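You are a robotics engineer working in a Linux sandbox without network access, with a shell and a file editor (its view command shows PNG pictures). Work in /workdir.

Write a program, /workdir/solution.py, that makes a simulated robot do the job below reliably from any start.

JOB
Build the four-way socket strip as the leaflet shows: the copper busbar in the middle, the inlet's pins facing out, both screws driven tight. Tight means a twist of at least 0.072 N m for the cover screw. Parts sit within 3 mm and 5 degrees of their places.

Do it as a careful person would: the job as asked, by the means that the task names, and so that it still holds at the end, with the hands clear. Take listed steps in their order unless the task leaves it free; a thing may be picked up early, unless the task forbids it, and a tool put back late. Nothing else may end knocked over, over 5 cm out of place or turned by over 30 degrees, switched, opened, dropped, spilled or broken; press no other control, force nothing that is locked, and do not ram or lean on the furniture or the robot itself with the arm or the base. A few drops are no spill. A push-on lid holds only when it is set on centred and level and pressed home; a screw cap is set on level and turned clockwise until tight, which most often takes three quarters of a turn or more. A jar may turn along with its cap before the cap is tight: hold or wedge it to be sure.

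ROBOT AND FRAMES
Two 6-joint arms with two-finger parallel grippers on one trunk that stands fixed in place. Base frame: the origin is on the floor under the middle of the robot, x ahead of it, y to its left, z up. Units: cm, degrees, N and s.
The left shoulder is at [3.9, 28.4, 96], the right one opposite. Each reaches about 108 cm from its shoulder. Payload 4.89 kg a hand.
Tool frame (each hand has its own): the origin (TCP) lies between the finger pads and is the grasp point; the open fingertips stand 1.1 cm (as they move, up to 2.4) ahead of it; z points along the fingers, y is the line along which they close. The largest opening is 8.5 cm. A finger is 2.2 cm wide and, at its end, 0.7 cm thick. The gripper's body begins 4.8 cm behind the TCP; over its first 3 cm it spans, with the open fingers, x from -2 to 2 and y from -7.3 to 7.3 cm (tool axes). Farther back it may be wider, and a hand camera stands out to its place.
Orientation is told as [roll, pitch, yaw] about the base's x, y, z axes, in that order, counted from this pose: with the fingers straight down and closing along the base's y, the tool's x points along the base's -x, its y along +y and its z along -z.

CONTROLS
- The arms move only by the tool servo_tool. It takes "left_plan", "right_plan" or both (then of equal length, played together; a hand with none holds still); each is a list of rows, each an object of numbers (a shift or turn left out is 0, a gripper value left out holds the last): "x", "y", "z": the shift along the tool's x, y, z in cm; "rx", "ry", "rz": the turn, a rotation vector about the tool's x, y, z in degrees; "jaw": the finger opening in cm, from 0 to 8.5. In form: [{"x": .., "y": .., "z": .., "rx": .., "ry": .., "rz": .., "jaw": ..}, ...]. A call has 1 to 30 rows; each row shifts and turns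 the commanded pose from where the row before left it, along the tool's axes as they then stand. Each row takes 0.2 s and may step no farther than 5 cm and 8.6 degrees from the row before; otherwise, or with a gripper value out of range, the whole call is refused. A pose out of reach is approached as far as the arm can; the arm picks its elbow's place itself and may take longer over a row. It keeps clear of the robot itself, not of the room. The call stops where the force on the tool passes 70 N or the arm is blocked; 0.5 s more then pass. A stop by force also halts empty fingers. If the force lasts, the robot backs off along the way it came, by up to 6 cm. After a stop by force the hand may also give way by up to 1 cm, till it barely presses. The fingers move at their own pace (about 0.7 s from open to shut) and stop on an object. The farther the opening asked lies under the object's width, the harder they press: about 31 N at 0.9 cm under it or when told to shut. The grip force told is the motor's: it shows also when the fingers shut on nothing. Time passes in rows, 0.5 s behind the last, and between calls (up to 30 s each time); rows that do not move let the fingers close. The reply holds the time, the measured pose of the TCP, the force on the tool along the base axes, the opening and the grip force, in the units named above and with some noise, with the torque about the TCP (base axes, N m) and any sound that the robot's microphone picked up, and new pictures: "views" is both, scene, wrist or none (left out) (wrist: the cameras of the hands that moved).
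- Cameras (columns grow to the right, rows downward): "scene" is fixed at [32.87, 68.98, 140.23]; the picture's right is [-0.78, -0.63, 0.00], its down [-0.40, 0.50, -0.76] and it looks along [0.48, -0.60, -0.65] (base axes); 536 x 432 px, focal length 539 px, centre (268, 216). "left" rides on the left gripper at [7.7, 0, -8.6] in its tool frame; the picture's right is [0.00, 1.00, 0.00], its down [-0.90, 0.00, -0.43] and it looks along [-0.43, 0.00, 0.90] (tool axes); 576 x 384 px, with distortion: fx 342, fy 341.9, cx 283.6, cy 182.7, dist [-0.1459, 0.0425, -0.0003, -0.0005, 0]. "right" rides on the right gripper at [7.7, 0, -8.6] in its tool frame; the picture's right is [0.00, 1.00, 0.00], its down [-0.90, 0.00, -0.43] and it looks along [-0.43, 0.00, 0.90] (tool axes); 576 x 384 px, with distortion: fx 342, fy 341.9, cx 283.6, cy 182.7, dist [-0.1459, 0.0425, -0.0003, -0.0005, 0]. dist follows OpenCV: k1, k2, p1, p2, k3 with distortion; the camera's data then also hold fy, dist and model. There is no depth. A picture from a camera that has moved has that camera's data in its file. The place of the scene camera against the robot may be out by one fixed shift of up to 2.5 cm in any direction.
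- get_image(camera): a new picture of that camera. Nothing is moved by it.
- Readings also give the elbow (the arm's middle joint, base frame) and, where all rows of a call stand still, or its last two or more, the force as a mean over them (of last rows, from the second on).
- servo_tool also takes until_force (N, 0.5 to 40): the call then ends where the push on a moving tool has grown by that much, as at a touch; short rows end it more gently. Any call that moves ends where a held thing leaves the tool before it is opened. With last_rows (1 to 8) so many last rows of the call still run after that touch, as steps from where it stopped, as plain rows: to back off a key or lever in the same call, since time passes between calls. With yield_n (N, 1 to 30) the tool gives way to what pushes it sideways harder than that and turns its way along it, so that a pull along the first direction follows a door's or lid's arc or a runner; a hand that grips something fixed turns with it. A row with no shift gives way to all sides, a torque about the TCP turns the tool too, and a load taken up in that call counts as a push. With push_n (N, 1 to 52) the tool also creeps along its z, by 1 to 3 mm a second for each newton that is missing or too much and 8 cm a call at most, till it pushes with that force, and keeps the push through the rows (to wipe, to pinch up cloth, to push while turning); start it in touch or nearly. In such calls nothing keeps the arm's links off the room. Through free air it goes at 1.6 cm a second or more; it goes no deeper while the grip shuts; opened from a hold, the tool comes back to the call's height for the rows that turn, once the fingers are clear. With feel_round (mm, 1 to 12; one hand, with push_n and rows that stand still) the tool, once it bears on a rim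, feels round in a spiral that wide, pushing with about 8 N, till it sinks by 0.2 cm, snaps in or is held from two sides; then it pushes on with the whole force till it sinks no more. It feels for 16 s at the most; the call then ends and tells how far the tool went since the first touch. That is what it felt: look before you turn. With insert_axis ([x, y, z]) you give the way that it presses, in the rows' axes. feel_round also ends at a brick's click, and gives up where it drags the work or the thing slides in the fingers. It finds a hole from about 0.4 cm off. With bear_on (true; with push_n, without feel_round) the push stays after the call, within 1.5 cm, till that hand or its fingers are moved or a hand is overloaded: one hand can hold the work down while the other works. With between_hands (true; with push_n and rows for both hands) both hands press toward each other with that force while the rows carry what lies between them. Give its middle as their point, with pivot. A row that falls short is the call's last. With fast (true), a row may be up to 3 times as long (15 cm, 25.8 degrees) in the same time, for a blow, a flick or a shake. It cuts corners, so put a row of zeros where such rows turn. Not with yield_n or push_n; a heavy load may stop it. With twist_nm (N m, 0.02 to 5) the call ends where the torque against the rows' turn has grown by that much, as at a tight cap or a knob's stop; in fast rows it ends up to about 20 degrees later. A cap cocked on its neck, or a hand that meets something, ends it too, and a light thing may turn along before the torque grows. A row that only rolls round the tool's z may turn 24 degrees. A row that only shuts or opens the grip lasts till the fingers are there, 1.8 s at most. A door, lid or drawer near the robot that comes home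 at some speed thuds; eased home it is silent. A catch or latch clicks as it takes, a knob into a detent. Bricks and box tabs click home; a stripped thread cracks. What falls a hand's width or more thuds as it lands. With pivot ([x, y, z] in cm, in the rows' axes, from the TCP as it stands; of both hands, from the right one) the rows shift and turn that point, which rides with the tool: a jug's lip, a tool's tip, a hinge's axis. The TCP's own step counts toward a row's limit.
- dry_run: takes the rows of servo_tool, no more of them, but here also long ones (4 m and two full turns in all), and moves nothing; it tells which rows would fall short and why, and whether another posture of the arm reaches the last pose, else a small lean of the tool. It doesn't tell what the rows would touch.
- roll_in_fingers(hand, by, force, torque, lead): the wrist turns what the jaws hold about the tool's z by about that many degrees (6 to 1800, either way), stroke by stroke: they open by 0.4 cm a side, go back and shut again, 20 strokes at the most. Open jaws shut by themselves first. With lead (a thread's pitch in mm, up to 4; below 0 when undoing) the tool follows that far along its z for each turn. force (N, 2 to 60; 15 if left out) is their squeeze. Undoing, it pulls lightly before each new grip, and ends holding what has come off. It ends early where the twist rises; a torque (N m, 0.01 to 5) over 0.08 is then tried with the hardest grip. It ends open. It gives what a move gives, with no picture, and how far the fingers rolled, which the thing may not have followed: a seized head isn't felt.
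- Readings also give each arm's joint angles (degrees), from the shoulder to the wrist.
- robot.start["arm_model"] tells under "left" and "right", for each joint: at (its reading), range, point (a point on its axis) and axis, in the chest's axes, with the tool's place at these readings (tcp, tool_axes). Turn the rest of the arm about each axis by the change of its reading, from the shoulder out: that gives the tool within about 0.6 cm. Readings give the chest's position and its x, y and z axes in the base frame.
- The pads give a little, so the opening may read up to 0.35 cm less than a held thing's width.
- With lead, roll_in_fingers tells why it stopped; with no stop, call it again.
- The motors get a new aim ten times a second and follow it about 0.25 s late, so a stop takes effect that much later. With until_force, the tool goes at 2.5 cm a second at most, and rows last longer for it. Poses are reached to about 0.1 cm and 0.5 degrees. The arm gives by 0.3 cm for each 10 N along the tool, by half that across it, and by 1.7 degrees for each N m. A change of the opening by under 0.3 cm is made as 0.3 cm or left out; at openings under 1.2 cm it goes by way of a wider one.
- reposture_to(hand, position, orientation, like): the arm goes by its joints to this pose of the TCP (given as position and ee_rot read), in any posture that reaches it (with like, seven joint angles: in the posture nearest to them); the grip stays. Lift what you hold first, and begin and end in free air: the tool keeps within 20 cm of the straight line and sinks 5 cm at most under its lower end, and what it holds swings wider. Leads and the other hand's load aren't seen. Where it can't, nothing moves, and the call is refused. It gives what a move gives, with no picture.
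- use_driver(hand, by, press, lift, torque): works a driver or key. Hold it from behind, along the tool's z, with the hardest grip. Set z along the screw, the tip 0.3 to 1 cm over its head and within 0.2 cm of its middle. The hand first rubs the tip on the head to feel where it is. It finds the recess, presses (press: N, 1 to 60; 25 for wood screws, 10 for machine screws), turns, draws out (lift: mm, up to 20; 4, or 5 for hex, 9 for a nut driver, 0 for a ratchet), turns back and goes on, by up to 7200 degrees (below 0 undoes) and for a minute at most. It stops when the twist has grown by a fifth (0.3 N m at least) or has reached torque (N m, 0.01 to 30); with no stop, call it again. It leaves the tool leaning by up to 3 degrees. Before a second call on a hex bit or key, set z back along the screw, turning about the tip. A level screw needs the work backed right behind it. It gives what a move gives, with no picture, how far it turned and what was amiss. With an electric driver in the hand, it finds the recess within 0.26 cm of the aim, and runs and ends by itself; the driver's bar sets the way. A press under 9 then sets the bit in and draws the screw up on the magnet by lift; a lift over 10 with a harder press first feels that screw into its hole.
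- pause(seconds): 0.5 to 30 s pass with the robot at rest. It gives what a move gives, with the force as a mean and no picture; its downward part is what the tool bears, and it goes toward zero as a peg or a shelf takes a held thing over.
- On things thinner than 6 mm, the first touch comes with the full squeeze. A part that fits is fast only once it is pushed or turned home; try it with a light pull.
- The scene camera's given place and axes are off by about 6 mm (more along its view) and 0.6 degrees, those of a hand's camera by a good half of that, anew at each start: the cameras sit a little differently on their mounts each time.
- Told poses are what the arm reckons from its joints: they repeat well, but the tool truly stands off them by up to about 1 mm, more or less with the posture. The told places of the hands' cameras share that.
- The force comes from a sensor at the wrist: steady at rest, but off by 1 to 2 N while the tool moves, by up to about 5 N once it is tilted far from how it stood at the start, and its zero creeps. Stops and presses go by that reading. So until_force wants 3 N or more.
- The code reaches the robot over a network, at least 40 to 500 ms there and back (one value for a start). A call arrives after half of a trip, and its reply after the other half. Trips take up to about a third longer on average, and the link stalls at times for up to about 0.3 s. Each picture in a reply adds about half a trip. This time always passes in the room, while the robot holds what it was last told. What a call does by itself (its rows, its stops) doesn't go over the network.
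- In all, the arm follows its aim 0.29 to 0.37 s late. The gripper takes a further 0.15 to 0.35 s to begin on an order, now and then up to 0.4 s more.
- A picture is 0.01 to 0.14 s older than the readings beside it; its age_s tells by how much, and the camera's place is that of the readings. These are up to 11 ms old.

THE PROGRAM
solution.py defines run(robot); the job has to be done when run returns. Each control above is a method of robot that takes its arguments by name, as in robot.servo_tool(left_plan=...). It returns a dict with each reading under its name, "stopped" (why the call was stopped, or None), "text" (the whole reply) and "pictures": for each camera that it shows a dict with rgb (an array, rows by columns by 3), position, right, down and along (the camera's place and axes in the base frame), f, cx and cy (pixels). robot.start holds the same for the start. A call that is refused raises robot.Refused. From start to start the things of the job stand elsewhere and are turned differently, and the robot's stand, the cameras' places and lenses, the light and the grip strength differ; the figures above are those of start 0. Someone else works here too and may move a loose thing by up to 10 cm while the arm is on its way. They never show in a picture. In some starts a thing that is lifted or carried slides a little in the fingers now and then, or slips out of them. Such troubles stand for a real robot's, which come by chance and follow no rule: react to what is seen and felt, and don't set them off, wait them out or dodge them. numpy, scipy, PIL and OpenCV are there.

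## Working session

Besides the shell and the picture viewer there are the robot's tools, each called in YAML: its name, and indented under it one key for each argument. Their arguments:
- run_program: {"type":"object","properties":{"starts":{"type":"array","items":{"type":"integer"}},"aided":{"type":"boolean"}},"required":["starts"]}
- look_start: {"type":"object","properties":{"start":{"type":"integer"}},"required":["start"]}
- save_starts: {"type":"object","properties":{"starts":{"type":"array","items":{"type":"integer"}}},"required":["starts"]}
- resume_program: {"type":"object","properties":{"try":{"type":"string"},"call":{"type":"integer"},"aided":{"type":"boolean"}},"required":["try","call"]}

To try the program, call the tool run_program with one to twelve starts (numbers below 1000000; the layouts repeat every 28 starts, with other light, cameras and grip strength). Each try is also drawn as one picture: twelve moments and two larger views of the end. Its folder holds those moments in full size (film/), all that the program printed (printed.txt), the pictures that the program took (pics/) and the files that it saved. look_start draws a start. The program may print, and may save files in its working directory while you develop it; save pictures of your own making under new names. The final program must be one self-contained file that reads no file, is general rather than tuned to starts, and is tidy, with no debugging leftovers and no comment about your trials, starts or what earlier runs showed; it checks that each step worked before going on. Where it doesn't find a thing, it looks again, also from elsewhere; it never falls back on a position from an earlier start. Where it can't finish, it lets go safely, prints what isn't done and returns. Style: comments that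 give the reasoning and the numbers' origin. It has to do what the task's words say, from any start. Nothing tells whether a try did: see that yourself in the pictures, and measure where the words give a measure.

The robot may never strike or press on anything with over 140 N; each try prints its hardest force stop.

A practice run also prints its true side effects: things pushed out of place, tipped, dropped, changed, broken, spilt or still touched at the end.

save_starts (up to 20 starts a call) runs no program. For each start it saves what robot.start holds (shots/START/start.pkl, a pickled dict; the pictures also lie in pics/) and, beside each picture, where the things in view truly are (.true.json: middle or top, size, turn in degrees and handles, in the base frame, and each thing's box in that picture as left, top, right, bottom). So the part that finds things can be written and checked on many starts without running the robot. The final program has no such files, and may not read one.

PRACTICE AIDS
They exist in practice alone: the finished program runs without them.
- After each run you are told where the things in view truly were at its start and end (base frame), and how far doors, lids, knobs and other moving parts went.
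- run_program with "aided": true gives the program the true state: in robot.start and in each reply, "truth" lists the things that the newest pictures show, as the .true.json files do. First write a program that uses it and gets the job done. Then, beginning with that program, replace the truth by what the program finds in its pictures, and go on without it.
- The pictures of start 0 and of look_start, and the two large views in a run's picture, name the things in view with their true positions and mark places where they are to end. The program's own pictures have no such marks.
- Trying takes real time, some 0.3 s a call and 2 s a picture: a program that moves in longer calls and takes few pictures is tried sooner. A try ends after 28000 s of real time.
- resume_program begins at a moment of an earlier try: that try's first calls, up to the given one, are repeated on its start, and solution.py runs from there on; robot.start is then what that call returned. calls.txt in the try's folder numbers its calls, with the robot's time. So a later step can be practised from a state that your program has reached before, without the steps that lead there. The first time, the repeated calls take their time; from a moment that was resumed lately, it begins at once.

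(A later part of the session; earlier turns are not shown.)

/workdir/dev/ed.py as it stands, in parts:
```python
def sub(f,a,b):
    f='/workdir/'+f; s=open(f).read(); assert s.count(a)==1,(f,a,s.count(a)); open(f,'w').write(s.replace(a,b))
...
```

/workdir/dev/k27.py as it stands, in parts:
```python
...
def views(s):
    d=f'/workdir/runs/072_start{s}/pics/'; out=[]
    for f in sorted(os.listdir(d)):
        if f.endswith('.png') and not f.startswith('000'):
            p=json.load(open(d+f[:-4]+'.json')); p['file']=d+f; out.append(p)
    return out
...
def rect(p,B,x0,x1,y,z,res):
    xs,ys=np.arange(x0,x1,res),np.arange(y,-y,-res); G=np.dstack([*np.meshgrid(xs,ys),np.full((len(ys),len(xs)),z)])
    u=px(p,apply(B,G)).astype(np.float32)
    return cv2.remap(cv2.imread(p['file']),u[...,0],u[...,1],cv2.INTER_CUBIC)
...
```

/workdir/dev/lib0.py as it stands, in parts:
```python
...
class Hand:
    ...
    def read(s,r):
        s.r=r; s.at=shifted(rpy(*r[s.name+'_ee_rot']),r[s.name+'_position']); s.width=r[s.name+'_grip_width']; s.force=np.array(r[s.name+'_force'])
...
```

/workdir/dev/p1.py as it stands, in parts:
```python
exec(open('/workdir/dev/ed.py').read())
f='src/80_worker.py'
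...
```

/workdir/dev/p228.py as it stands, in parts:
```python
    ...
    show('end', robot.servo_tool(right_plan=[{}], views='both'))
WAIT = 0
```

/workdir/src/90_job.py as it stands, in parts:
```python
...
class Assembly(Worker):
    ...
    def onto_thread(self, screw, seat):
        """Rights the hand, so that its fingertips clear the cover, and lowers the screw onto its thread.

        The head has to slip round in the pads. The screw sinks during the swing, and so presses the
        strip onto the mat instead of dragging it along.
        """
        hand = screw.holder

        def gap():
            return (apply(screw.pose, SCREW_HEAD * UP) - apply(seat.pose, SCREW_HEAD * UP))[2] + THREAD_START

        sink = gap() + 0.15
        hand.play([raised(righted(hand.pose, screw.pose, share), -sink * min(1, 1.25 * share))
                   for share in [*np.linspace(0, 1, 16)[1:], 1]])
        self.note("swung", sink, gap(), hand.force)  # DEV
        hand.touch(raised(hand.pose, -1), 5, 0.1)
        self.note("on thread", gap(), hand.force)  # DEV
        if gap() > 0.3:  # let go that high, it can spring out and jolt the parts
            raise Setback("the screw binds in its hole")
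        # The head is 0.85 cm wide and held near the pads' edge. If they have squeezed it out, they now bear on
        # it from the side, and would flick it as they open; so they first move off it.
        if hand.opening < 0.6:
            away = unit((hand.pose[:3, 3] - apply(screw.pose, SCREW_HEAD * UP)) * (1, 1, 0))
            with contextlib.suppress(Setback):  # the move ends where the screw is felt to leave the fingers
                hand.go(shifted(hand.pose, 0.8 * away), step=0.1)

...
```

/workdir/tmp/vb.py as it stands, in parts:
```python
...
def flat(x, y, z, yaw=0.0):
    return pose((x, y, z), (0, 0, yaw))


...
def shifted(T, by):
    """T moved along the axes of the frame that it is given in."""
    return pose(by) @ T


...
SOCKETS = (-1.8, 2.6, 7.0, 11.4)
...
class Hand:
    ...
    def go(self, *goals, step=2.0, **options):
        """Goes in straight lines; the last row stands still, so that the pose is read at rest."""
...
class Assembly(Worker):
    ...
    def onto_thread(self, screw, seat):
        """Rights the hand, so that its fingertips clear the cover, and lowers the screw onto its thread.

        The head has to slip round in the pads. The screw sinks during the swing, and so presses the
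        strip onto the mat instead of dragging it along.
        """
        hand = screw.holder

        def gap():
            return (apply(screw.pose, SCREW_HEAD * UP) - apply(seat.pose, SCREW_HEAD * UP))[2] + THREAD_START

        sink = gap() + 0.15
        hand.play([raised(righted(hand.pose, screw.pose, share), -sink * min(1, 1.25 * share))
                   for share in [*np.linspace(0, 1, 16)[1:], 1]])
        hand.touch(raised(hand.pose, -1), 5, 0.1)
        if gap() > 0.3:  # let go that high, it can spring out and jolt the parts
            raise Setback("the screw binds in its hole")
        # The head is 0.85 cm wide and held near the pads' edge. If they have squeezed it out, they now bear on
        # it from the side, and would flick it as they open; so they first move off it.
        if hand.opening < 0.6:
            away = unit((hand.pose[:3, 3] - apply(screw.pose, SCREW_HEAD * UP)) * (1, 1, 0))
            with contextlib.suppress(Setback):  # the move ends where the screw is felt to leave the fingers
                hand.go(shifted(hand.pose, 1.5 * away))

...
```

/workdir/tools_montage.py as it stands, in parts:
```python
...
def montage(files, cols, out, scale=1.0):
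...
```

resume_program:
  try: "077_start228"
  call: 606
  aided: true

```text
start 228: the program ran to its end; ended at 1933 s after 4 calls; force stops 0; side effects: none; picture: runs/085_start228/film.png
truly, at the start (base frame, cm): strip base middle [72.0, -17.7, 75.7], turned -91.0 degrees; brass busbar middle [59.0, 19.2, 74.8], turned 94.0 degrees; copper busbar middle [73.5, 12.9, 75.2], turned -89.0 degrees; brass busbar middle [69.9, 12.8, 75.2], turned -89.0 degrees; socket insert middle [83.6, 5.1, 75.1], turned 29.0 degrees; safety shutter middle [58.8, -17.6, 74.5], turned -25.0 degrees; socket insert middle [83.7, 16.3, 75.1], turned 0.0 degrees; safety shutter middle [64.3, -9.9, 74.5], turned 69.0 degrees; socket insert middle [68.3, 31.3, 75.1], turned -155.0 degrees; safety shutter middle [95.3, -41.7, 74.5], turned -58.0 degrees; socket insert middle [90.1, 17.6, 75.1], turned -88.0 degrees; safety shutter middle [62.9, -36.2, 74.5], turned -95.0 degrees; power inlet middle [64.4, -27.0, 75.2], turned 178.0 degrees; overload cutout middle [67.1, -39.6, 75.8], turned -146.0 degrees; surge block middle [77.5, -54.8, 75.1], turned 4.0 degrees; rocker unit middle [67.4, -50.8, 75.9], turned 101.0 degrees
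truly, at the end (base frame, cm): strip base middle [72.2, -18.7, 75.7], turned -91.0 degrees; safety shutter middle [71.9, -30.1, 76.9], turned -91.0 degrees; safety shutter middle [72.1, -21.3, 76.9], turned -91.0 degrees; safety shutter middle [72.0, -25.7, 76.9], turned -91.0 degrees; power inlet middle [72.5, -3.7, 75.6], turned -91.0 degrees; strip cover middle [72.2, -18.7, 76.2], turned -91.0 degrees; cover screw middle [71.8, -33.4, 77.4], turned 179.0 degrees; screw holder middle [87.8, -43.0, 74.8], turned -90.0 degrees; cross screwdriver middle [91.4, -55.9, 81.9], turned -56.0 degrees; screwdriver holder middle [91.4, -55.9, 76.7], turned -56.0 degrees; leaflet middle [106.3, -11.6, 87.3], turned -95.0 degrees
[ 71.38 -30.33  80.14] 0.0
## end 1932.3 None [71.38, -30.31, 87.12] [0.5, 0.3, -1.1] 0.59
    strip base [72.2, -18.7, 75.7] 0
    power inlet [72.5, -3.7, 75.6] 0
    cover screw [71.8, -33.4, 77.4] 0
```

```bash
cd /workdir && sed -i 's/^WAIT = 0$/WAIT = 1.6/' solution.py; tail -1 solution.py
```

```text
WAIT = 1.6
```

resume_program:
  try: "077_start228"
  call: 606
  aided: true

```text
start 228: the program ran to its end; ended at 1936 s after 5 calls; force stops 0; side effects: none; picture: runs/086_start228/film.png
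truly, at the start (base frame, cm): strip base middle [72.0, -17.7, 75.7], turned -91.0 degrees; brass busbar middle [59.0, 19.2, 74.8], turned 94.0 degrees; copper busbar middle [73.5, 12.9, 75.2], turned -89.0 degrees; brass busbar middle [69.9, 12.8, 75.2], turned -89.0 degrees; socket insert middle [83.6, 5.1, 75.1], turned 29.0 degrees; safety shutter middle [58.8, -17.6, 74.5], turned -25.0 degrees; socket insert middle [83.7, 16.3, 75.1], turned 0.0 degrees; safety shutter middle [64.3, -9.9, 74.5], turned 69.0 degrees; socket insert middle [68.3, 31.3, 75.1], turned -155.0 degrees; safety shutter middle [95.3, -41.7, 74.5], turned -58.0 degrees; socket insert middle [90.1, 17.6, 75.1], turned -88.0 degrees; safety shutter middle [62.9, -36.2, 74.5], turned -95.0 degrees; power inlet middle [64.4, -27.0, 75.2], turned 178.0 degrees; overload cutout middle [67.1, -39.6, 75.8], turned -146.0 degrees; surge block middle [77.5, -54.8, 75.1], turned 4.0 degrees; rocker unit middle [67.4, -50.8, 75.9], turned 101.0 degrees
truly, at the end (base frame, cm): strip base middle [72.2, -18.4, 75.7], turned -90.0 degrees; safety shutter middle [72.2, -29.8, 76.9], turned -90.0 degrees; safety shutter middle [72.2, -21.0, 76.9], turned -90.0 degrees; safety shutter middle [72.2, -25.4, 76.9], turned -90.0 degrees; power inlet middle [72.2, -3.4, 75.6], turned -89.0 degrees; strip cover middle [72.2, -18.3, 76.2], turned -90.0 degrees; cover screw middle [72.2, -33.1, 77.4], turned -89.0 degrees; screw holder middle [87.8, -43.0, 74.8], turned -90.0 degrees; cross screwdriver middle [91.4, -55.9, 81.9], turned -56.0 degrees; screwdriver holder middle [91.4, -55.9, 76.7], turned -56.0 degrees; leaflet middle [106.3, -11.6, 87.3], turned -95.0 degrees; bar holder middle [69.9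, 12.8, 74.5], turned -89.0 degrees
[ 71.32 -30.26  80.13] 0.0
## end 1935.0 None [71.29, -30.24, 87.14] [0.8, 0.9, -1.3] 0.59
    strip base [72.2, -18.4, 75.7] 0
    power inlet [72.2, -3.4, 75.6] 0
    cover screw [72.2, -33.1, 77.4] 0
```

```bash
cd /workdir && cp tmp/final_v4.py solution.py
```

```text
(no output)
```

```bash
cd /workdir && python3 - <<'E'
exec(open('dev/ed.py').read())
sub('src/90_job.py','''        # it from the side, and would flick it as they open; so they first move off it.
''','''        # it from the side, and would flick it as they open; so they first move off it, in one brisk step.
''')
sub('src/90_job.py','hand.go(shifted(hand.pose, 0.8 * away), step=0.1)','hand.go(shifted(hand.pose, 1.5 * away))')
E
dev/final.sh && cp solution.py tmp/final_v4.py && rm -rf tmp/src_ctx16 && cp -r src tmp/src_ctx16 && diff tmp/vb.py solution.py; tail -3 solution.py; pgrep -af "dev/k" ; cat dev/k27.py
```

```text
2167 lines; longest 120 ; over 120: []
once: []
['self.note(robot.start)', 'return self.note(getattr(self.robot, control)(**arguments))']
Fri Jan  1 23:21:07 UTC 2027
1895c1895
<         # it from the side, and would flick it as they open; so they first move off it.
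---
>         # it from the side, and would flick it as they open; so they first move off it, in one brisk step.

def run(robot):
    Assembly(robot).work()
exec(open('/workdir/dev/off.py').read())
import os
R={210:(75.8,-7,-90,75.8,-7.3,-90),211:(79.5,-7.5,-88,79.8,-7.8,-88),212:(77.8,-6.6,-85,77.8,-6.7,-85),213:(84.3,-14.9,-90,84.4,-15.2,-90),214:(77.4,-7.1,-86,77,-7.1,-87),215:(73.7,-10,-83,73.7,-10.1,-84),216:(87,2.8,86,75,-8.9,87),217:(78.9,-2.5,-94,79.3,-2.8,-94),218:(71.8,-11.6,81,72,-11.6,81),219:(70.2,-24.1,77,70,-23.6,78)}
def views(s):
    d=f'/workdir/runs/072_start{s}/pics/'; out=[]
    for f in sorted(os.listdir(d)):
        if f.endswith('.png') and not f.startswith('000'):
            p=json.load(open(d+f[:-4]+'.json')); p['file']=d+f; out.append(p)
    return out
def px(p,P):
    C=told_camera(p); q=apply(inverse(C),P)
    K=np.array([[p['f'],0,p['cx']],[0,p.get('fy',p['f']),p['cy']],[0,0,1]])
    u=cv2.projectPoints(q.reshape(-1,1,3),np.zeros(3),np.zeros(3),K,np.array(p['dist'],float))[0].reshape(P.shape[:-1]+(2,))
    bad=(q[...,2]<1)|(length(q[...,:2])>1.2*q[...,2]); u[bad]=-99
    return u
def rect(p,B,x0,x1,y,z,res):
    xs,ys=np.arange(x0,x1,res),np.arange(y,-y,-res); G=np.dstack([*np.meshgrid(xs,ys),np.full((len(ys),len(xs)),z)])
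    u=px(p,apply(B,G)).astype(np.float32)
    return cv2.remap(cv2.imread(p['file']),u[...,0],u[...,1],cv2.INTER_CUBIC)
def bright(im): return np.clip(255*(im/max(60,np.percentile(im,99.5)))**.8,0,255).astype(np.uint8)
rows=[]
for s,r in R.items():
    vs=views(s); B0=flat(r[0],r[1],74,r[2]); B1=flat(r[3],r[4],74,r[5])
    # busbars: the picture in which all three grooves are most coloured
    def sc(p):
        im=rect(p,B0,-2,12,2,1.9,.1).astype(float); warm=np.clip((im[...,2]-im[...,0])/(im.sum(2)+20)-.1,0,.05)
        red=((im[...,2]>2*im[...,1])&(im[...,2]>40)).mean()
        return min(warm[a:a+13].mean() for a in (0,13,26))*(red<.02)/length(np.array(p['position'])-apply(B0,(5,0,2)))
    a=max(vs[20:70],key=sc)
    # the last pictures in which the red shutters are bare
    def bare(p):
        im=rect(p,B1,-3,4,1.5,3.3,.1).astype(float); return ((im[...,2]>1.8*im[...,1])&(im[...,2]>30)).mean()>.3
    last=max(i for i,p in enumerate(vs) if bare(p))
    P=apply(B1,np.array([[-15.8,0,1.6]]))
    def good(p):
        u=px(p,P)[0]; d=unit(np.array(p['position'])-P[0])
        return (30<u[0]<546 and 30<u[1]<250)*(1-d@B1[:3,0])/length(np.array(p['position'])-P[0])**.5
    b=max(vs[last-16:last+1],key=good); u=px(b,P)[0]
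    crop=cv2.resize(cv2.getRectSubPix(cv2.imread(b['file']),(100,80),(float(u[0]),float(u[1]))),(250,200),interpolation=cv2.INTER_CUBIC)
    top=bright(rect(a,B0,-3,13,3.2,1.9,.032))
    im=np.hstack([cv2.resize(top,(500,200)),np.clip(255*(crop/np.percentile(crop,99.5))**.6,0,255).astype(np.uint8)])
    cv2.putText(im,str(s),(4,18),0,.6,(0,255,255),2); rows.append(im)
montage(rows,2,'/workdir/tmp/check72.png')
```

run_program:
  starts: [221,232,233,234,235,236,237,238,239,240,241]
  aided: false

```text
start 221: the program ran to its end; ended at 2230 s after 658 calls; force stops 0; side effects: none; picture: runs/087_start221/film.png
truly, at the start (base frame, cm): strip base middle [76.8, -6.2, 75.7], turned -90.0 degrees; brass busbar middle [61.4, 28.2, 74.8], turned -89.0 degrees; copper busbar middle [85.7, 13.7, 74.8], turned -9.0 degrees; brass busbar middle [68.8, 24.0, 75.2], turned -90.0 degrees; socket insert middle [77.9, 35.9, 75.1], turned 83.0 degrees; safety shutter middle [67.9, 1.7, 74.5], turned 168.0 degrees; socket insert middle [66.8, 9.4, 75.1], turned 111.0 degrees; safety shutter middle [69.4, -12.6, 74.5], turned -103.0 degrees; socket insert middle [97.4, 38.3, 75.1], turned 29.0 degrees; safety shutter middle [65.0, -25.7, 74.5], turned -6.0 degrees; socket insert middle [93.1, 19.2, 75.1], turned 179.0 degrees; safety shutter middle [67.7, -34.3, 74.5], turned -115.0 degrees; power inlet middle [71.1, -29.3, 75.2], turned 20.0 degrees; overload cutout middle [58.4, -23.7, 75.8], turned -146.0 degrees; surge block middle [78.6, -27.2, 75.1], turned -175.0 degrees; rocker unit middle [69.3, -18.4, 75.9], turned 124.0 degrees
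truly, at the end (base frame, cm): strip base middle [76.8, -6.1, 75.7], turned -88.0 degrees; brass busbar middle [78.4, -10.8, 75.2], turned -88.0 degrees; copper busbar middle [77.0, -10.8, 75.2], turned -88.0 degrees; brass busbar middle [75.6, -10.9, 75.2], turned -88.0 degrees; socket insert middle [76.9, -8.6, 75.5], turned 92.0 degrees; safety shutter middle [76.8, -4.2, 76.9], turned 92.0 degrees; socket insert middle [77.1, -13.0, 75.5], turned 92.0 degrees; safety shutter middle [76.9, -8.6, 76.9], turned -88.0 degrees; socket insert middle [76.8, -4.3, 75.5], turned -88.0 degrees; safety shutter middle [77.2, -17.4, 76.9], turned -88.0 degrees; socket insert middle [77.2, -17.4, 75.5], turned 92.0 degrees; safety shutter middle [77.1, -13.0, 76.9], turned -88.0 degrees; power inlet middle [76.4, 9.0, 75.6], turned -88.0 degrees; overload cutout middle [75.2, 6.1, 76.2], turned -88.0 degrees; surge block middle [77.7, 6.2, 75.5], turned -88.0 degrees; rocker unit middle [76.5, 3.1, 76.3], turned 92.0 degrees
A screw is tight: it resists 0.13 N m after 6.2 turns.
A screw is tight: it resists 0.13 N m after 6.4 turns.
The strip is built, and the screwdriver is back in its block.

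start 232: the program ran to its end; ended at 2173 s after 666 calls; force stops 0; side effects: none; picture: runs/087_start232/film.png
truly, at the start (base frame, cm): strip base middle [74.2, -0.3, 75.7], turned -54.0 degrees; brass busbar middle [64.8, 30.3, 74.8], turned 72.0 degrees; copper busbar middle [76.6, 49.1, 74.8], turned -158.0 degrees; brass busbar middle [75.6, 33.9, 75.2], turned -88.0 degrees; socket insert middle [101.6, 36.0, 75.1], turned -136.0 degrees; safety shutter middle [66.1, -31.6, 74.5], turned -35.0 degrees; socket insert middle [88.9, 24.8, 75.1], turned 79.0 degrees; safety shutter middle [85.0, -22.8, 74.5], turned 145.0 degrees; socket insert middle [90.0, 43.3, 75.1], turned 109.0 degrees; safety shutter middle [71.0, -43.5, 74.5], turned -31.0 degrees; socket insert middle [76.2, 18.2, 75.1], turned 101.0 degrees; safety shutter middle [65.3, -18.1, 74.5], turned -89.0 degrees; power inlet middle [76.7, -20.7, 75.2], turned 79.0 degrees; overload cutout middle [87.4, -37.3, 75.8], turned -70.0 degrees; surge block middle [77.8, -29.3, 75.1], turned 5.0 degrees; rocker unit middle [70.4, -25.5, 75.9], turned 103.0 degrees
truly, at the end (base frame, cm): strip base middle [74.3, -0.5, 75.7], turned -54.0 degrees; safety shutter middle [75.8, -2.6, 76.9], turned -54.0 degrees; safety shutter middle [73.2, 0.9, 76.9], turned 126.0 degrees; overload cutout middle [66.1, 8.6, 76.2], turned -54.0 degrees; rocker unit middle [68.9, 7.0, 76.3], turned 126.0 degrees; pilot lens middle [69.4, 3.6, 76.2], turned 159.0 degrees; strip cover middle [74.3, -0.5, 76.2], turned -54.0 degrees; cover screw middle [70.7, 4.6, 76.9], turned -78.0 degrees
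A screw is tight: it resists 0.13 N m after 6.2 turns.
A screw is tight: it resists 0.13 N m after 6.1 turns.
The strip is built, and the screwdriver is back in its block.

start 233: the program ran to its end; ended at 2191 s after 660 calls; force stops 0; side effects: none; picture: runs/087_start233/film.png
truly, at the start (base frame, cm): strip base middle [74.6, -8.1, 75.7], turned -92.0 degrees; brass busbar middle [66.6, 23.5, 75.2], turned -85.0 degrees; copper busbar middle [82.1, 14.6, 74.8], turned 33.0 degrees; brass busbar middle [70.2, 23.8, 75.2], turned -85.0 degrees; socket insert middle [64.6, 4.9, 75.1], turned 34.0 degrees; safety shutter middle [59.1, -19.0, 74.5], turned -175.0 degrees; socket insert middle [90.3, 38.4, 75.1], turned -6.0 degrees; safety shutter middle [99.3, -30.3, 74.5], turned -120.0 degrees; socket insert middle [59.7, 18.0, 75.1], turned 1.0 degrees; safety shutter middle [80.3, -28.9, 74.5], turned 93.0 degrees; socket insert middle [82.1, 25.7, 75.1], turned -164.0 degrees; safety shutter middle [63.0, -36.8, 74.5], turned -122.0 degrees; power inlet middle [71.6, -29.2, 75.2], turned -159.0 degrees; overload cutout middle [65.8, -46.6, 75.8], turned 161.0 degrees; surge block middle [72.8, -41.9, 75.1], turned 57.0 degrees; rocker unit middle [58.8, -31.0, 75.9], turned -166.0 degrees
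truly, at the end (base frame, cm): strip base middle [74.4, -8.1, 75.7], turned -92.0 degrees; socket insert middle [74.0, -19.5, 75.5], turned 88.0 degrees; safety shutter middle [74.0, -19.5, 76.9], turned -92.0 degrees; socket insert middle [74.1, -15.1, 75.5], turned -92.0 degrees; safety shutter middle [74.5, -6.4, 76.9], turned -92.0 degrees; socket insert middle [74.3, -10.7, 75.5], turned -92.0 degrees; safety shutter middle [74.3, -10.7, 76.9], turned 88.0 degrees; socket insert middle [74.5, -6.3, 75.5], turned 88.0 degrees; safety shutter middle [74.1, -15.1, 76.9], turned -92.0 degrees; power inlet middle [75.0, 6.9, 75.6], turned -92.0 degrees; overload cutout middle [73.5, 4.1, 76.2], turned -93.0 degrees; surge block middle [76.1, 4.0, 75.5], turned 88.0 degrees; rocker unit middle [74.7, 1.1, 76.3], turned -93.0 degrees; pilot lens middle [72.9, -1.8, 76.2], turned 167.0 degrees; strip cover middle [74.4, -8.1, 76.2], turned -92.0 degrees; cover screw middle [74.6, -1.9, 76.9], turned -108.0 degrees
Setback in fitting the shutter: the shutter is not in the jaws as it should be
A screw is tight: it resists 0.13 N m after 6.2 turns.
A screw is tight: it resists 0.13 N m after 6.4 turns.
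The strip is built, and the screwdriver is back in its block.

start 234: the program ran to its end; ended at 2290 s after 707 calls; force stops 0; side effects: none; picture: runs/087_start234/film.png
truly, at the start (base frame, cm): strip base middle [69.9, -11.6, 75.7], turned 89.0 degrees; brass busbar middle [66.2, 16.8, 75.2], turned -105.0 degrees; copper busbar middle [91.2, 22.2, 74.8], turned 91.0 degrees; brass busbar middle [69.7, 15.9, 75.2], turned -105.0 degrees; socket insert middle [83.3, 28.2, 75.1], turned 97.0 degrees; safety shutter middle [82.5, -32.3, 74.5], turned -27.0 degrees; socket insert middle [90.9, 8.5, 75.1], turned -73.0 degrees; safety shutter middle [67.5, -47.4, 74.5], turned -122.0 degrees; socket insert middle [103.9, 26.3, 75.1], turned -66.0 degrees; safety shutter middle [75.0, -48.5, 74.5], turned 172.0 degrees; socket insert middle [83.2, 1.1, 75.1], turned 169.0 degrees; safety shutter middle [67.2, -33.2, 74.5], turned -62.0 degrees; power inlet middle [82.3, -19.0, 75.2], turned 90.0 degrees; overload cutout middle [75.7, -33.2, 75.8], turned 53.0 degrees; surge block middle [86.7, -32.0, 75.1], turned 81.0 degrees; rocker unit middle [82.8, -39.8, 75.9], turned 46.0 degrees
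truly, at the end (base frame, cm): strip base middle [70.0, -11.6, 75.7], turned 90.0 degrees; safety shutter middle [69.9, -0.2, 76.9], turned -89.0 degrees; safety shutter middle [70.0, -4.6, 76.9], turned -89.0 degrees; safety shutter middle [70.0, -13.3, 76.9], turned -90.0 degrees; safety shutter middle [70.0, -9.0, 76.9], turned -90.0 degrees; rocker unit middle [70.1, -20.7, 76.3], turned 90.0 degrees; strip cover middle [70.0, -11.6, 76.2], turned 90.0 degrees; cover screw middle [70.0, -17.8, 76.9], turned 88.0 degrees; cover screw middle [69.9, 3.1, 76.9], turned -120.0 degrees
Setback in fitting the insert: the insert is not in the jaws as it should be
A screw is tight: it resists 0.13 N m after 6.2 turns.
A screw is tight: it resists 0.13 N m after 6.0 turns.
The strip is built, and the screwdriver is back in its block.

start 235: the program ran to its end; ended at 2232 s after 703 calls; force stops 0; side effects: none; picture: runs/087_start235/film.png
truly, at the start (base frame, cm): strip base middle [75.3, -7.5, 75.7], turned -91.0 degrees; brass busbar middle [60.6, 18.8, 74.8], turned 81.0 degrees; copper busbar middle [75.5, 31.5, 74.8], turned -92.0 degrees; brass busbar middle [70.1, 21.5, 75.2], turned -84.0 degrees; socket insert middle [82.3, 46.8, 75.1], turned 103.0 degrees; safety shutter middle [60.2, 4.0, 74.5], turned 125.0 degrees; socket insert middle [80.2, 14.5, 75.1], turned 99.0 degrees; safety shutter middle [64.0, -52.7, 74.5], turned -169.0 degrees; socket insert middle [83.8, 33.2, 75.1], turned -1.0 degrees; safety shutter middle [106.8, -24.7, 74.5], turned -162.0 degrees; socket insert middle [66.8, 1.1, 75.1], turned -29.0 degrees; safety shutter middle [73.3, -31.8, 74.5], turned -117.0 degrees; power inlet middle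 [62.9, -16.6, 75.2], turned 168.0 degrees; overload cutout middle [59.8, -34.9, 75.8], turned 124.0 degrees; surge block middle [80.6, -40.3, 75.1], turned 170.0 degrees; rocker unit middle [65.5, -42.5, 75.9], turned 142.0 degrees
truly, at the end (base frame, cm): strip base middle [75.3, -7.7, 75.7], turned -91.0 degrees; socket insert middle [75.2, -10.3, 75.5], turned 89.0 degrees; safety shutter middle [75.2, -10.4, 76.9], turned 89.0 degrees; socket insert middle [75.3, -5.9, 75.5], turned 89.0 degrees; safety shutter middle [75.3, -6.0, 76.9], turned -91.0 degrees; power inlet middle [75.5, 7.3, 75.6], turned -91.0 degrees; overload cutout middle [74.2, 4.5, 76.2], turned 88.0 degrees; surge block middle [76.8, 4.5, 75.5], turned -91.0 degrees; rocker unit middle [75.4, 1.5, 76.3], turned 89.0 degrees; pilot lens middle [73.7, -1.5, 76.2], turned -80.0 degrees; strip cover middle [75.3, -7.7, 76.2], turned -91.0 degrees; cover screw middle [75.4, -1.5, 76.9], turned -140.0 degrees
A screw is tight: it resists 0.13 N m after 6.2 turns.
A screw is tight: it resists 0.13 N m after 6.3 turns.
The strip is built, and the screwdriver is back in its block.

start 236: the program ran to its end; ended at 2172 s after 628 calls; force stops 0; side effects: none; picture: runs/087_start236/film.png
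truly, at the start (base frame, cm): strip base middle [75.8, -7.0, 75.7], turned -90.0 degrees; brass busbar middle [62.0, 25.9, 75.2], turned -106.0 degrees; copper busbar middle [93.1, 32.1, 74.8], turned -92.0 degrees; brass busbar middle [65.5, 24.9, 75.2], turned -106.0 degrees; socket insert middle [61.6, 10.8, 75.1], turned -29.0 degrees; safety shutter middle [68.9, -14.8, 74.5], turned 170.0 degrees; socket insert middle [81.0, 18.0, 75.1], turned -24.0 degrees; safety shutter middle [79.8, -33.5, 74.5], turned 176.0 degrees; socket insert middle [66.2, 0.2, 75.1], turned 128.0 degrees; safety shutter middle [80.4, -43.1, 74.5], turned 45.0 degrees; socket insert middle [90.9, 13.7, 75.1], turned -161.0 degrees; safety shutter middle [74.3, -32.7, 74.5], turned -85.0 degrees; power inlet middle [81.7, -27.4, 75.2], turned 45.0 degrees; surge block middle [69.9, -30.1, 75.1], turned 104.0 degrees; rocker unit middle [60.5, -10.2, 75.9], turned 114.0 degrees; pilot lens middle [63.6, -24.0, 75.8], turned -92.0 degrees
truly, at the end (base frame, cm): strip base middle [75.7, -7.1, 75.7], turned -90.0 degrees; socket insert middle [75.7, -14.1, 75.5], turned -90.0 degrees; safety shutter middle [75.7, -5.4, 76.9], turned 90.0 degrees; socket insert middle [75.7, -5.4, 75.5], turned -90.0 degrees; safety shutter middle [75.7, -18.5, 76.9], turned -90.0 degrees; socket insert middle [75.7, -18.5, 75.5], turned 90.0 degrees; safety shutter middle [75.7, -9.7, 76.9], turned 90.0 degrees; socket insert middle [75.7, -9.7, 75.5], turned -90.0 degrees; safety shutter middle [75.7, -14.1, 76.9], turned -90.0 degrees; power inlet middle [75.8, 7.9, 75.6], turned -90.0 degrees; overload cutout middle [74.5, 5.1, 76.2], turned 90.0 degrees; surge block middle [77.1, 5.0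, 75.5], turned 90.0 degrees; rocker unit middle [75.8, 2.0, 76.3], turned 90.0 degrees; pilot lens middle [74.1, -0.9, 76.2], turned -99.0 degrees; strip cover middle [75.8, -7.1, 76.2], turned -90.0 degrees; cover screw middle [75.6, -21.8, 76.9], turned -87.0 degrees
A screw is tight: it resists 0.13 N m after 6.3 turns.
A screw is tight: it resists 0.13 N m after 6.5 turns.
The strip is built, and the screwdriver is back in its block.

start 237: the program ran to its end; ended at 2547 s after 736 calls; force stops 0; side effects: none; picture: runs/087_start237/film.png
truly, at the start (base frame, cm): strip base middle [70.0, -2.0, 75.7], turned -53.0 degrees; brass busbar middle [59.7, 22.8, 75.2], turned -94.0 degrees; copper busbar middle [66.9, 22.4, 75.2], turned -94.0 degrees; brass busbar middle [63.3, 22.6, 75.2], turned -94.0 degrees; socket insert middle [79.6, 26.6, 75.1], turned -139.0 degrees; safety shutter middle [61.4, -48.5, 74.5], turned 133.0 degrees; socket insert middle [87.8, 26.6, 75.1], turned -38.0 degrees; safety shutter middle [63.9, -31.0, 74.5], turned 5.0 degrees; socket insert middle [100.3, 22.7, 75.1], turned -65.0 degrees; safety shutter middle [77.8, -28.5, 74.5], turned 92.0 degrees; socket insert middle [64.5, 39.3, 75.1], turned 112.0 degrees; safety shutter middle [78.5, -40.6, 74.5], turned -90.0 degrees; power inlet middle [67.3, -26.3, 75.2], turned -77.0 degrees; overload cutout middle [60.9, -26.8, 75.8], turned 41.0 degrees; surge block middle [98.3, -5.1, 75.1], turned -116.0 degrees; rocker unit middle [69.4, -40.4, 75.9], turned -91.0 degrees
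truly, at the end (base frame, cm): strip base middle [70.2, -2.3, 75.7], turned -53.0 degrees; safety shutter middle [71.6, -4.4, 76.9], turned 127.0 degrees; safety shutter middle [77.0, -11.5, 76.9], turned -53.0 degrees; safety shutter middle [74.3, -7.9, 76.9], turned 127.0 degrees; safety shutter middle [69.1, -0.9, 76.9], turned -53.0 degrees; overload cutout middle [61.9, 6.7, 76.2], turned 127.0 degrees; rocker unit middle [64.7, 5.1, 76.3], turned -53.0 degrees; pilot lens middle [65.2, 1.7, 76.2], turned 23.0 degrees; strip cover middle [70.2, -2.3, 76.2], turned -53.0 degrees; cover screw middle [66.5, 2.7, 76.9], turned -101.0 degrees
Setback in fitting the brass busbar: stopped in row 7 (right hand): the held thing left the tool; the commanded pose is now the measured one
Setback in fitting the pilot lens: the hand met something on its way down
Setback in driving a screw: stopped in row 13 (right hand): the held thing left the tool; the commanded pose is now the measured one
A screw is tight: it resists 0.13 N m after 6.1 turns.
A screw is tight: it resists 0.13 N m after 5.7 turns.
The strip is built, and the screwdriver is back in its block.

start 238: the program ran to its end; ended at 2047 s after 628 calls; force stops 0; side effects: none; picture: runs/087_start238/film.png
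truly, at the start (base frame, cm): strip base middle [75.8, -7.0, 75.7], turned -90.0 degrees; brass busbar middle [67.1, 27.9, 75.2], turned -91.0 degrees; copper busbar middle [92.0, 24.7, 74.8], turned 70.0 degrees; brass busbar middle [70.7, 27.8, 75.2], turned -91.0 degrees; socket insert middle [74.4, 14.5, 75.1], turned -99.0 degrees; safety shutter middle [75.6, -27.6, 74.5], turned -89.0 degrees; socket insert middle [61.0, 27.3, 75.1], turned 152.0 degrees; safety shutter middle [69.0, -17.9, 74.5], turned 34.0 degrees; socket insert middle [77.4, 42.0, 75.1], turned -47.0 degrees; safety shutter middle [61.8, -20.6, 74.5], turned 68.0 degrees; socket insert middle [62.4, -3.4, 75.1], turned -37.0 degrees; safety shutter middle [68.6, -36.0, 74.5], turned -66.0 degrees; power inlet middle [64.2, -11.0, 75.2], turned 93.0 degrees; overload cutout middle [74.2, -40.2, 75.8], turned 51.0 degrees; surge block middle [60.5, -26.2, 75.1], turned 70.0 degrees; rocker unit middle [84.4, -43.8, 75.9], turned 37.0 degrees
truly, at the end (base frame, cm): strip base middle [75.9, -7.1, 75.7], turned -90.0 degrees; socket insert middle [76.0, -5.3, 75.5], turned -90.0 degrees; safety shutter middle [75.9, -5.3, 76.9], turned -89.0 degrees; power inlet middle [76.0, 7.9, 75.6], turned -90.0 degrees; overload cutout middle [74.7, 5.1, 76.2], turned 90.0 degrees; surge block middle [77.2, 5.1, 75.5], turned 90.0 degrees; rocker unit middle [76.0, 2.1, 76.3], turned 90.0 degrees; pilot lens middle [74.2, -0.9, 76.2], turned 51.0 degrees; strip cover middle [76.0, -7.1, 76.2], turned -90.0 degrees; cover screw middle [75.9, -0.9, 76.9], turned -146.0 degrees; cross screwdriver middle [75.6, -51.4, 81.9], turned 40.0 degrees; screwdriver holder middle [75.6, -51.4, 76.7],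 turned -111.0 degrees
A screw is tight: it resists 0.13 N m after 6.3 turns.
A screw is tight: it resists 0.13 N m after 6.1 turns.
The strip is built, and the screwdriver is back in its block.

start 239: the program ran to its end; ended at 2130 s after 674 calls; force stops 0; side effects: none; picture: runs/087_start239/film.png
truly, at the start (base frame, cm): strip base middle [79.5, -7.5, 75.7], turned -88.0 degrees; brass busbar middle [72.9, 25.6, 75.2], turned -99.0 degrees; copper busbar middle [92.5, 34.2, 74.8], turned 66.0 degrees; brass busbar middle [76.4, 25.1, 75.2], turned -99.0 degrees; socket insert middle [62.5, 24.5, 75.1], turned -91.0 degrees; safety shutter middle [65.9, -3.2, 74.5], turned 77.0 degrees; socket insert middle [84.4, 42.5, 75.1], turned 123.0 degrees; safety shutter middle [70.0, -26.4, 74.5], turned 166.0 degrees; socket insert middle [67.9, 10.1, 75.1], turned -175.0 degrees; safety shutter middle [60.6, -4.2, 74.5], turned 72.0 degrees; socket insert middle [67.6, -11.9, 75.1], turned -139.0 degrees; safety shutter middle [78.2, -36.4, 74.5], turned -82.0 degrees; power inlet middle [75.5, -44.9, 75.2], turned -81.0 degrees; overload cutout middle [94.2, -20.7, 75.8], turned 28.0 degrees; surge block middle [70.7, -20.8, 75.1], turned -62.0 degrees; rocker unit middle [66.0, -36.7, 75.9], turned -104.0 degrees
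truly, at the end (base frame, cm): strip base middle [79.4, -7.5, 75.7], turned -88.0 degrees; brass busbar middle [81.0, -12.3, 75.2], turned -88.0 degrees; copper busbar middle [79.6, -12.3, 75.2], turned 92.0 degrees; brass busbar middle [78.2, -12.4, 75.2], turned -88.0 degrees; safety shutter middle [79.5, -10.1, 76.9], turned 92.0 degrees; socket insert middle [79.4, -5.7, 75.5], turned 92.0 degrees; safety shutter middle [79.8, -18.9, 76.9], turned 92.0 degrees; socket insert middle [79.5, -10.1, 75.5], turned 92.0 degrees; socket insert middle [79.8, -18.9, 75.5], turned -88.0 degrees; rocker unit middle [79.2, 1.7, 76.3], turned -88.0 degrees; pilot lens middle [77.6, -1.4, 76.2], turned -76.0 degrees; strip cover middle [79.5, -7.5, 76.2], turned -88.0 degrees; cover screw middle [79.2, -1.3, 76.9], turned -65.0 degrees
Setback in fitting the brass busbar: stopped in row 9 (left hand): the held thing left the tool; the commanded pose is now the measured one
Setback in fitting the shutter: the shutter is not in the jaws as it should be
Setback in driving a screw: stopped in row 8 (right hand): the held thing left the tool; the commanded pose is now the measured one
A screw is tight: it resists 0.13 N m after 5.6 turns.
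A screw is tight: it resists 0.13 N m after 6.1 turns.
The strip is built, and the screwdriver is back in its block.

start 240: the program ran to its end; ended at 2241 s after 677 calls; force stops 0; side effects: none; picture: runs/087_start240/film.png
truly, at the start (base frame, cm): strip base middle [77.8, -6.6, 75.7], turned -85.0 degrees; brass busbar middle [61.3, 30.4, 74.8], turned -88.0 degrees; copper busbar middle [85.7, 12.8, 74.8], turned -9.0 degrees; brass busbar middle [81.1, 25.9, 74.8], turned -107.0 degrees; socket insert middle [104.1, 20.3, 75.1], turned -8.0 degrees; safety shutter middle [73.4, -40.8, 74.5], turned 79.0 degrees; socket insert middle [87.3, 41.4, 75.1], turned 115.0 degrees; safety shutter middle [68.5, -25.0, 74.5], turned 119.0 degrees; socket insert middle [89.6, 25.6, 75.1], turned 163.0 degrees; safety shutter middle [61.7, -26.2, 74.5], turned 51.0 degrees; socket insert middle [68.0, 1.5, 75.1], turned 25.0 degrees; safety shutter middle [68.8, -31.9, 74.5], turned -93.0 degrees; power inlet middle [79.6, -39.9, 75.2], turned -100.0 degrees; overload cutout middle [66.4, -42.4, 75.8], turned -10.0 degrees; surge block middle [86.6, -45.0, 75.1], turned -48.0 degrees; rocker unit middle [68.3, -9.1, 75.9], turned -165.0 degrees
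truly, at the end (base frame, cm): strip base middle [77.5, -6.9, 75.7], turned -85.0 degrees; socket insert middle [78.1, -13.8, 75.5], turned -85.0 degrees; safety shutter middle [77.3, -5.1, 76.9], turned 95.0 degrees; socket insert middle [77.3, -5.0, 75.5], turned 95.0 degrees; safety shutter middle [78.4, -18.2, 76.9], turned 95.0 degrees; socket insert middle [77.7, -9.4, 75.5], turned 95.0 degrees; safety shutter middle [77.7, -9.5, 76.9], turned 95.0 degrees; socket insert middle [78.4, -18.2, 75.5], turned 95.0 degrees; safety shutter middle [78.0, -13.8, 76.9], turned -85.0 degrees; power inlet middle [76.2, 8.1, 75.6], turned -85.0 degrees; overload cutout middle [75.2, 5.2, 76.2], turned 95.0 degrees; surge block middle [77.8, 5.4, 75.5], turned -85.0 degrees; rocker unit middle [76.8, 2.3, 76.3], turned -85.0 degrees; pilot lens middle [75.3, -0.8, 76.2], turned 119.0 degrees; strip cover middle [77.5, -6.9, 76.2], turned -85.0 degrees; cover screw middle [77.0, -0.7, 76.9], turned -131.0 degrees
A screw is tight: it resists 0.13 N m after 5.6 turns.
A screw is tight: it resists 0.13 N m after 5.7 turns.
The strip is built, and the screwdriver is back in its block.

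start 241: the program ran to its end; ended at 2152 s after 689 calls; force stops 0; side effects: none; picture: runs/087_start241/film.png
truly, at the start (base frame, cm): strip base middle [84.3, -14.9, 75.7], turned -90.0 degrees; brass busbar middle [74.2, 13.9, 75.2], turned -99.0 degrees; copper busbar middle [108.0, 19.9, 74.8], turned -77.0 degrees; brass busbar middle [77.7, 13.4, 75.2], turned -99.0 degrees; socket insert middle [65.2, 10.6, 75.1], turned -176.0 degrees; safety shutter middle [68.6, -40.5, 74.5], turned 63.0 degrees; socket insert middle [93.1, 7.8, 75.1], turned -8.0 degrees; safety shutter middle [69.1, -24.4, 74.5], turned -136.0 degrees; socket insert middle [68.7, 28.4, 75.1], turned 37.0 degrees; safety shutter middle [84.8, -37.7, 74.5], turned -132.0 degrees; socket insert middle [70.6, -0.8, 75.1], turned 129.0 degrees; safety shutter middle [75.8, -47.9, 74.5], turned -110.0 degrees; power inlet middle [76.9, -39.8, 75.2], turned 44.0 degrees; overload cutout middle [85.8, -45.2, 75.8], turned 97.0 degrees; surge block middle [73.7, -17.4, 75.1], turned -2.0 degrees; rocker unit middle [99.4, -34.8, 75.9], turned 108.0 degrees
truly, at the end (base frame, cm): strip base middle [84.3, -14.9, 75.7], turned -90.0 degrees; socket insert middle [84.3, -26.3, 75.5], turned -90.0 degrees; rocker unit middle [84.4, -5.7, 76.3], turned 90.0 degrees; strip cover middle [84.3, -14.9, 76.2], turned -90.0 degrees; cover screw middle [84.3, -29.6, 76.9], turned -154.0 degrees
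Setback in fitting the shutter: the shutter is not in the jaws as it should be
Setback in setting a screw in: the screw is not in the jaws as it should be
A screw is tight: it resists 0.13 N m after 6.2 turns.
A screw is tight: it resists 0.13 N m after 6.0 turns.
The strip is built, and the screwdriver is back in its block.
```

```bash
cd /workdir && export OMP_NUM_THREADS=1 OPENBLAS_NUM_THREADS=1 && cmp solution.py tmp/final_v4.py && cmp solution.py runs/087_start241/solution.py && echo same
python3 - <<'E'
s=open('/workdir/dev/k27.py').read()
i=s.index('R={'); j=s.index('\n',i)
s=s[:i]+"R={221:(76.8,-6.2,-90,76.8,-6.1,-88),232:(74.2,-.3,-54,74.3,-.5,-54),233:(74.6,-8.1,-92,74.4,-8.1,-92),234:(69.9,-11.6,89,70,-11.6,90),235:(75.3,-7.5,-91,75.3,-7.7,-91),236:(75.8,-7,-90,75.7,-7.1,-90),237:(70,-2,-53,70.2,-2.3,-53),238:(75.8,-7,-90,75.9,-7.1,-90),239:(79.5,-7.5,-88,79.4,-7.5,-88),240:(77.8,-6.6,-85,77.5,-6.9,-85),241:(84.3,-14.9,-90,84.3,-14.9,-90)}"+s[j:]
s=s.replace('072_start','087_start').replace('check72','check87')
open('/workdir/dev/k31.py','w').write(s)
E
time python3 dev/k31.py
```

```text
same
real	0m36.069s
user	0m27.004s
sys	0m2.306s
```

View /workdir/tmp/check87.png

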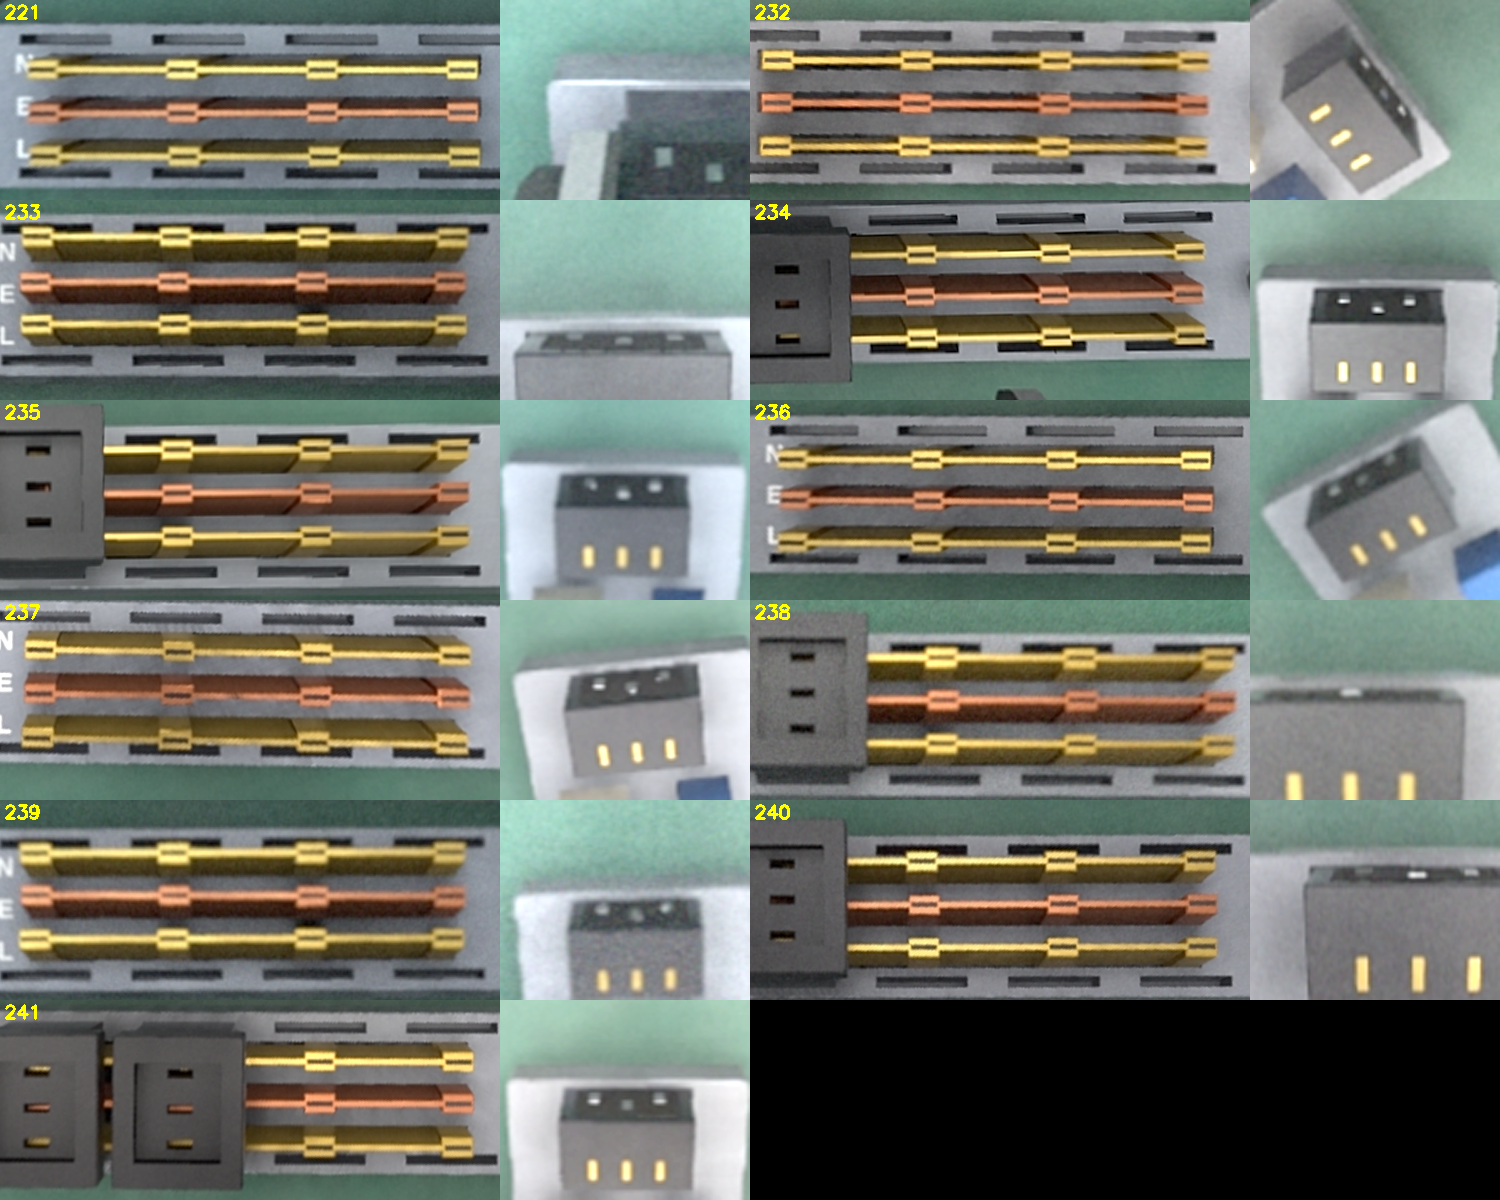

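```bash
cd /workdir && export OMP_NUM_THREADS=1 OPENBLAS_NUM_THREADS=1 && cat > dev/k32.py <<'E'
exec(open('/workdir/dev/k31.py').read().split("rows=[]")[0])
rows=[]
for s,r in R.items():
    vs=views(s); B1=flat(r[3],r[4],74,r[5])
    def redness(p,x):
        im=rect(p,B1,x-.9,x+.9,1,3.35,.1).astype(float); return ((im[...,2]>1.5*im[...,1])&(im[...,2]>30)).mean()
    last=max(i for i,p in enumerate(vs) if min(redness(p,x) for x in SOCKETS[:2])>.6)
    tiles=[]
    for x in SOCKETS:
        best=None
        for p in vs[last-26:last+1]:
            if redness(p,x)<.97: continue
            im=rect(p,B1,x-1.9,x+1.9,1.9,3.35,.025); red=np.log(im[...,2].astype(np.float32)+8)
            hp=cv2.blur(red,(31,3))-cv2.blur(red,(31,21)); sc=-hp[28:124,60:92].mean(1).min()/ (0.01+cv2.Laplacian(red,-1)[40:110,40:110].std())
            if best is None or sc>best[0]: best=(sc,red)
        red=best[1]; m=np.median(red[40:110,40:110]); tiles.append(cv2.cvtColor(np.clip(150+(red-m)*700,0,255).astype(np.uint8),cv2.COLOR_GRAY2BGR))
    im=np.hstack(tiles); cv2.putText(im,str(s),(4,18),0,.6,(0,255,255),2); rows.append(im)
montage(rows,2,'/workdir/tmp/ribs87.png',1.2)
ends=[]
for s in R:
    f=sorted(glob.glob(f'/workdir/runs/087_start{s}/film/*.png'))[-1]; im=cv2.imread(f)[110:360]; im=np.clip(255*(im/255.)**.8,0,255).astype(np.uint8); cv2.putText(im,str(s),(4,18),0,.6,(0,255,255),2); ends.append(im)
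montage(ends,3,'/workdir/tmp/ends87.png',1.15)
E
time python3 dev/k32.py
```

```text
real	0m59.008s
user	0m53.308s
sys	0m2.448s
```

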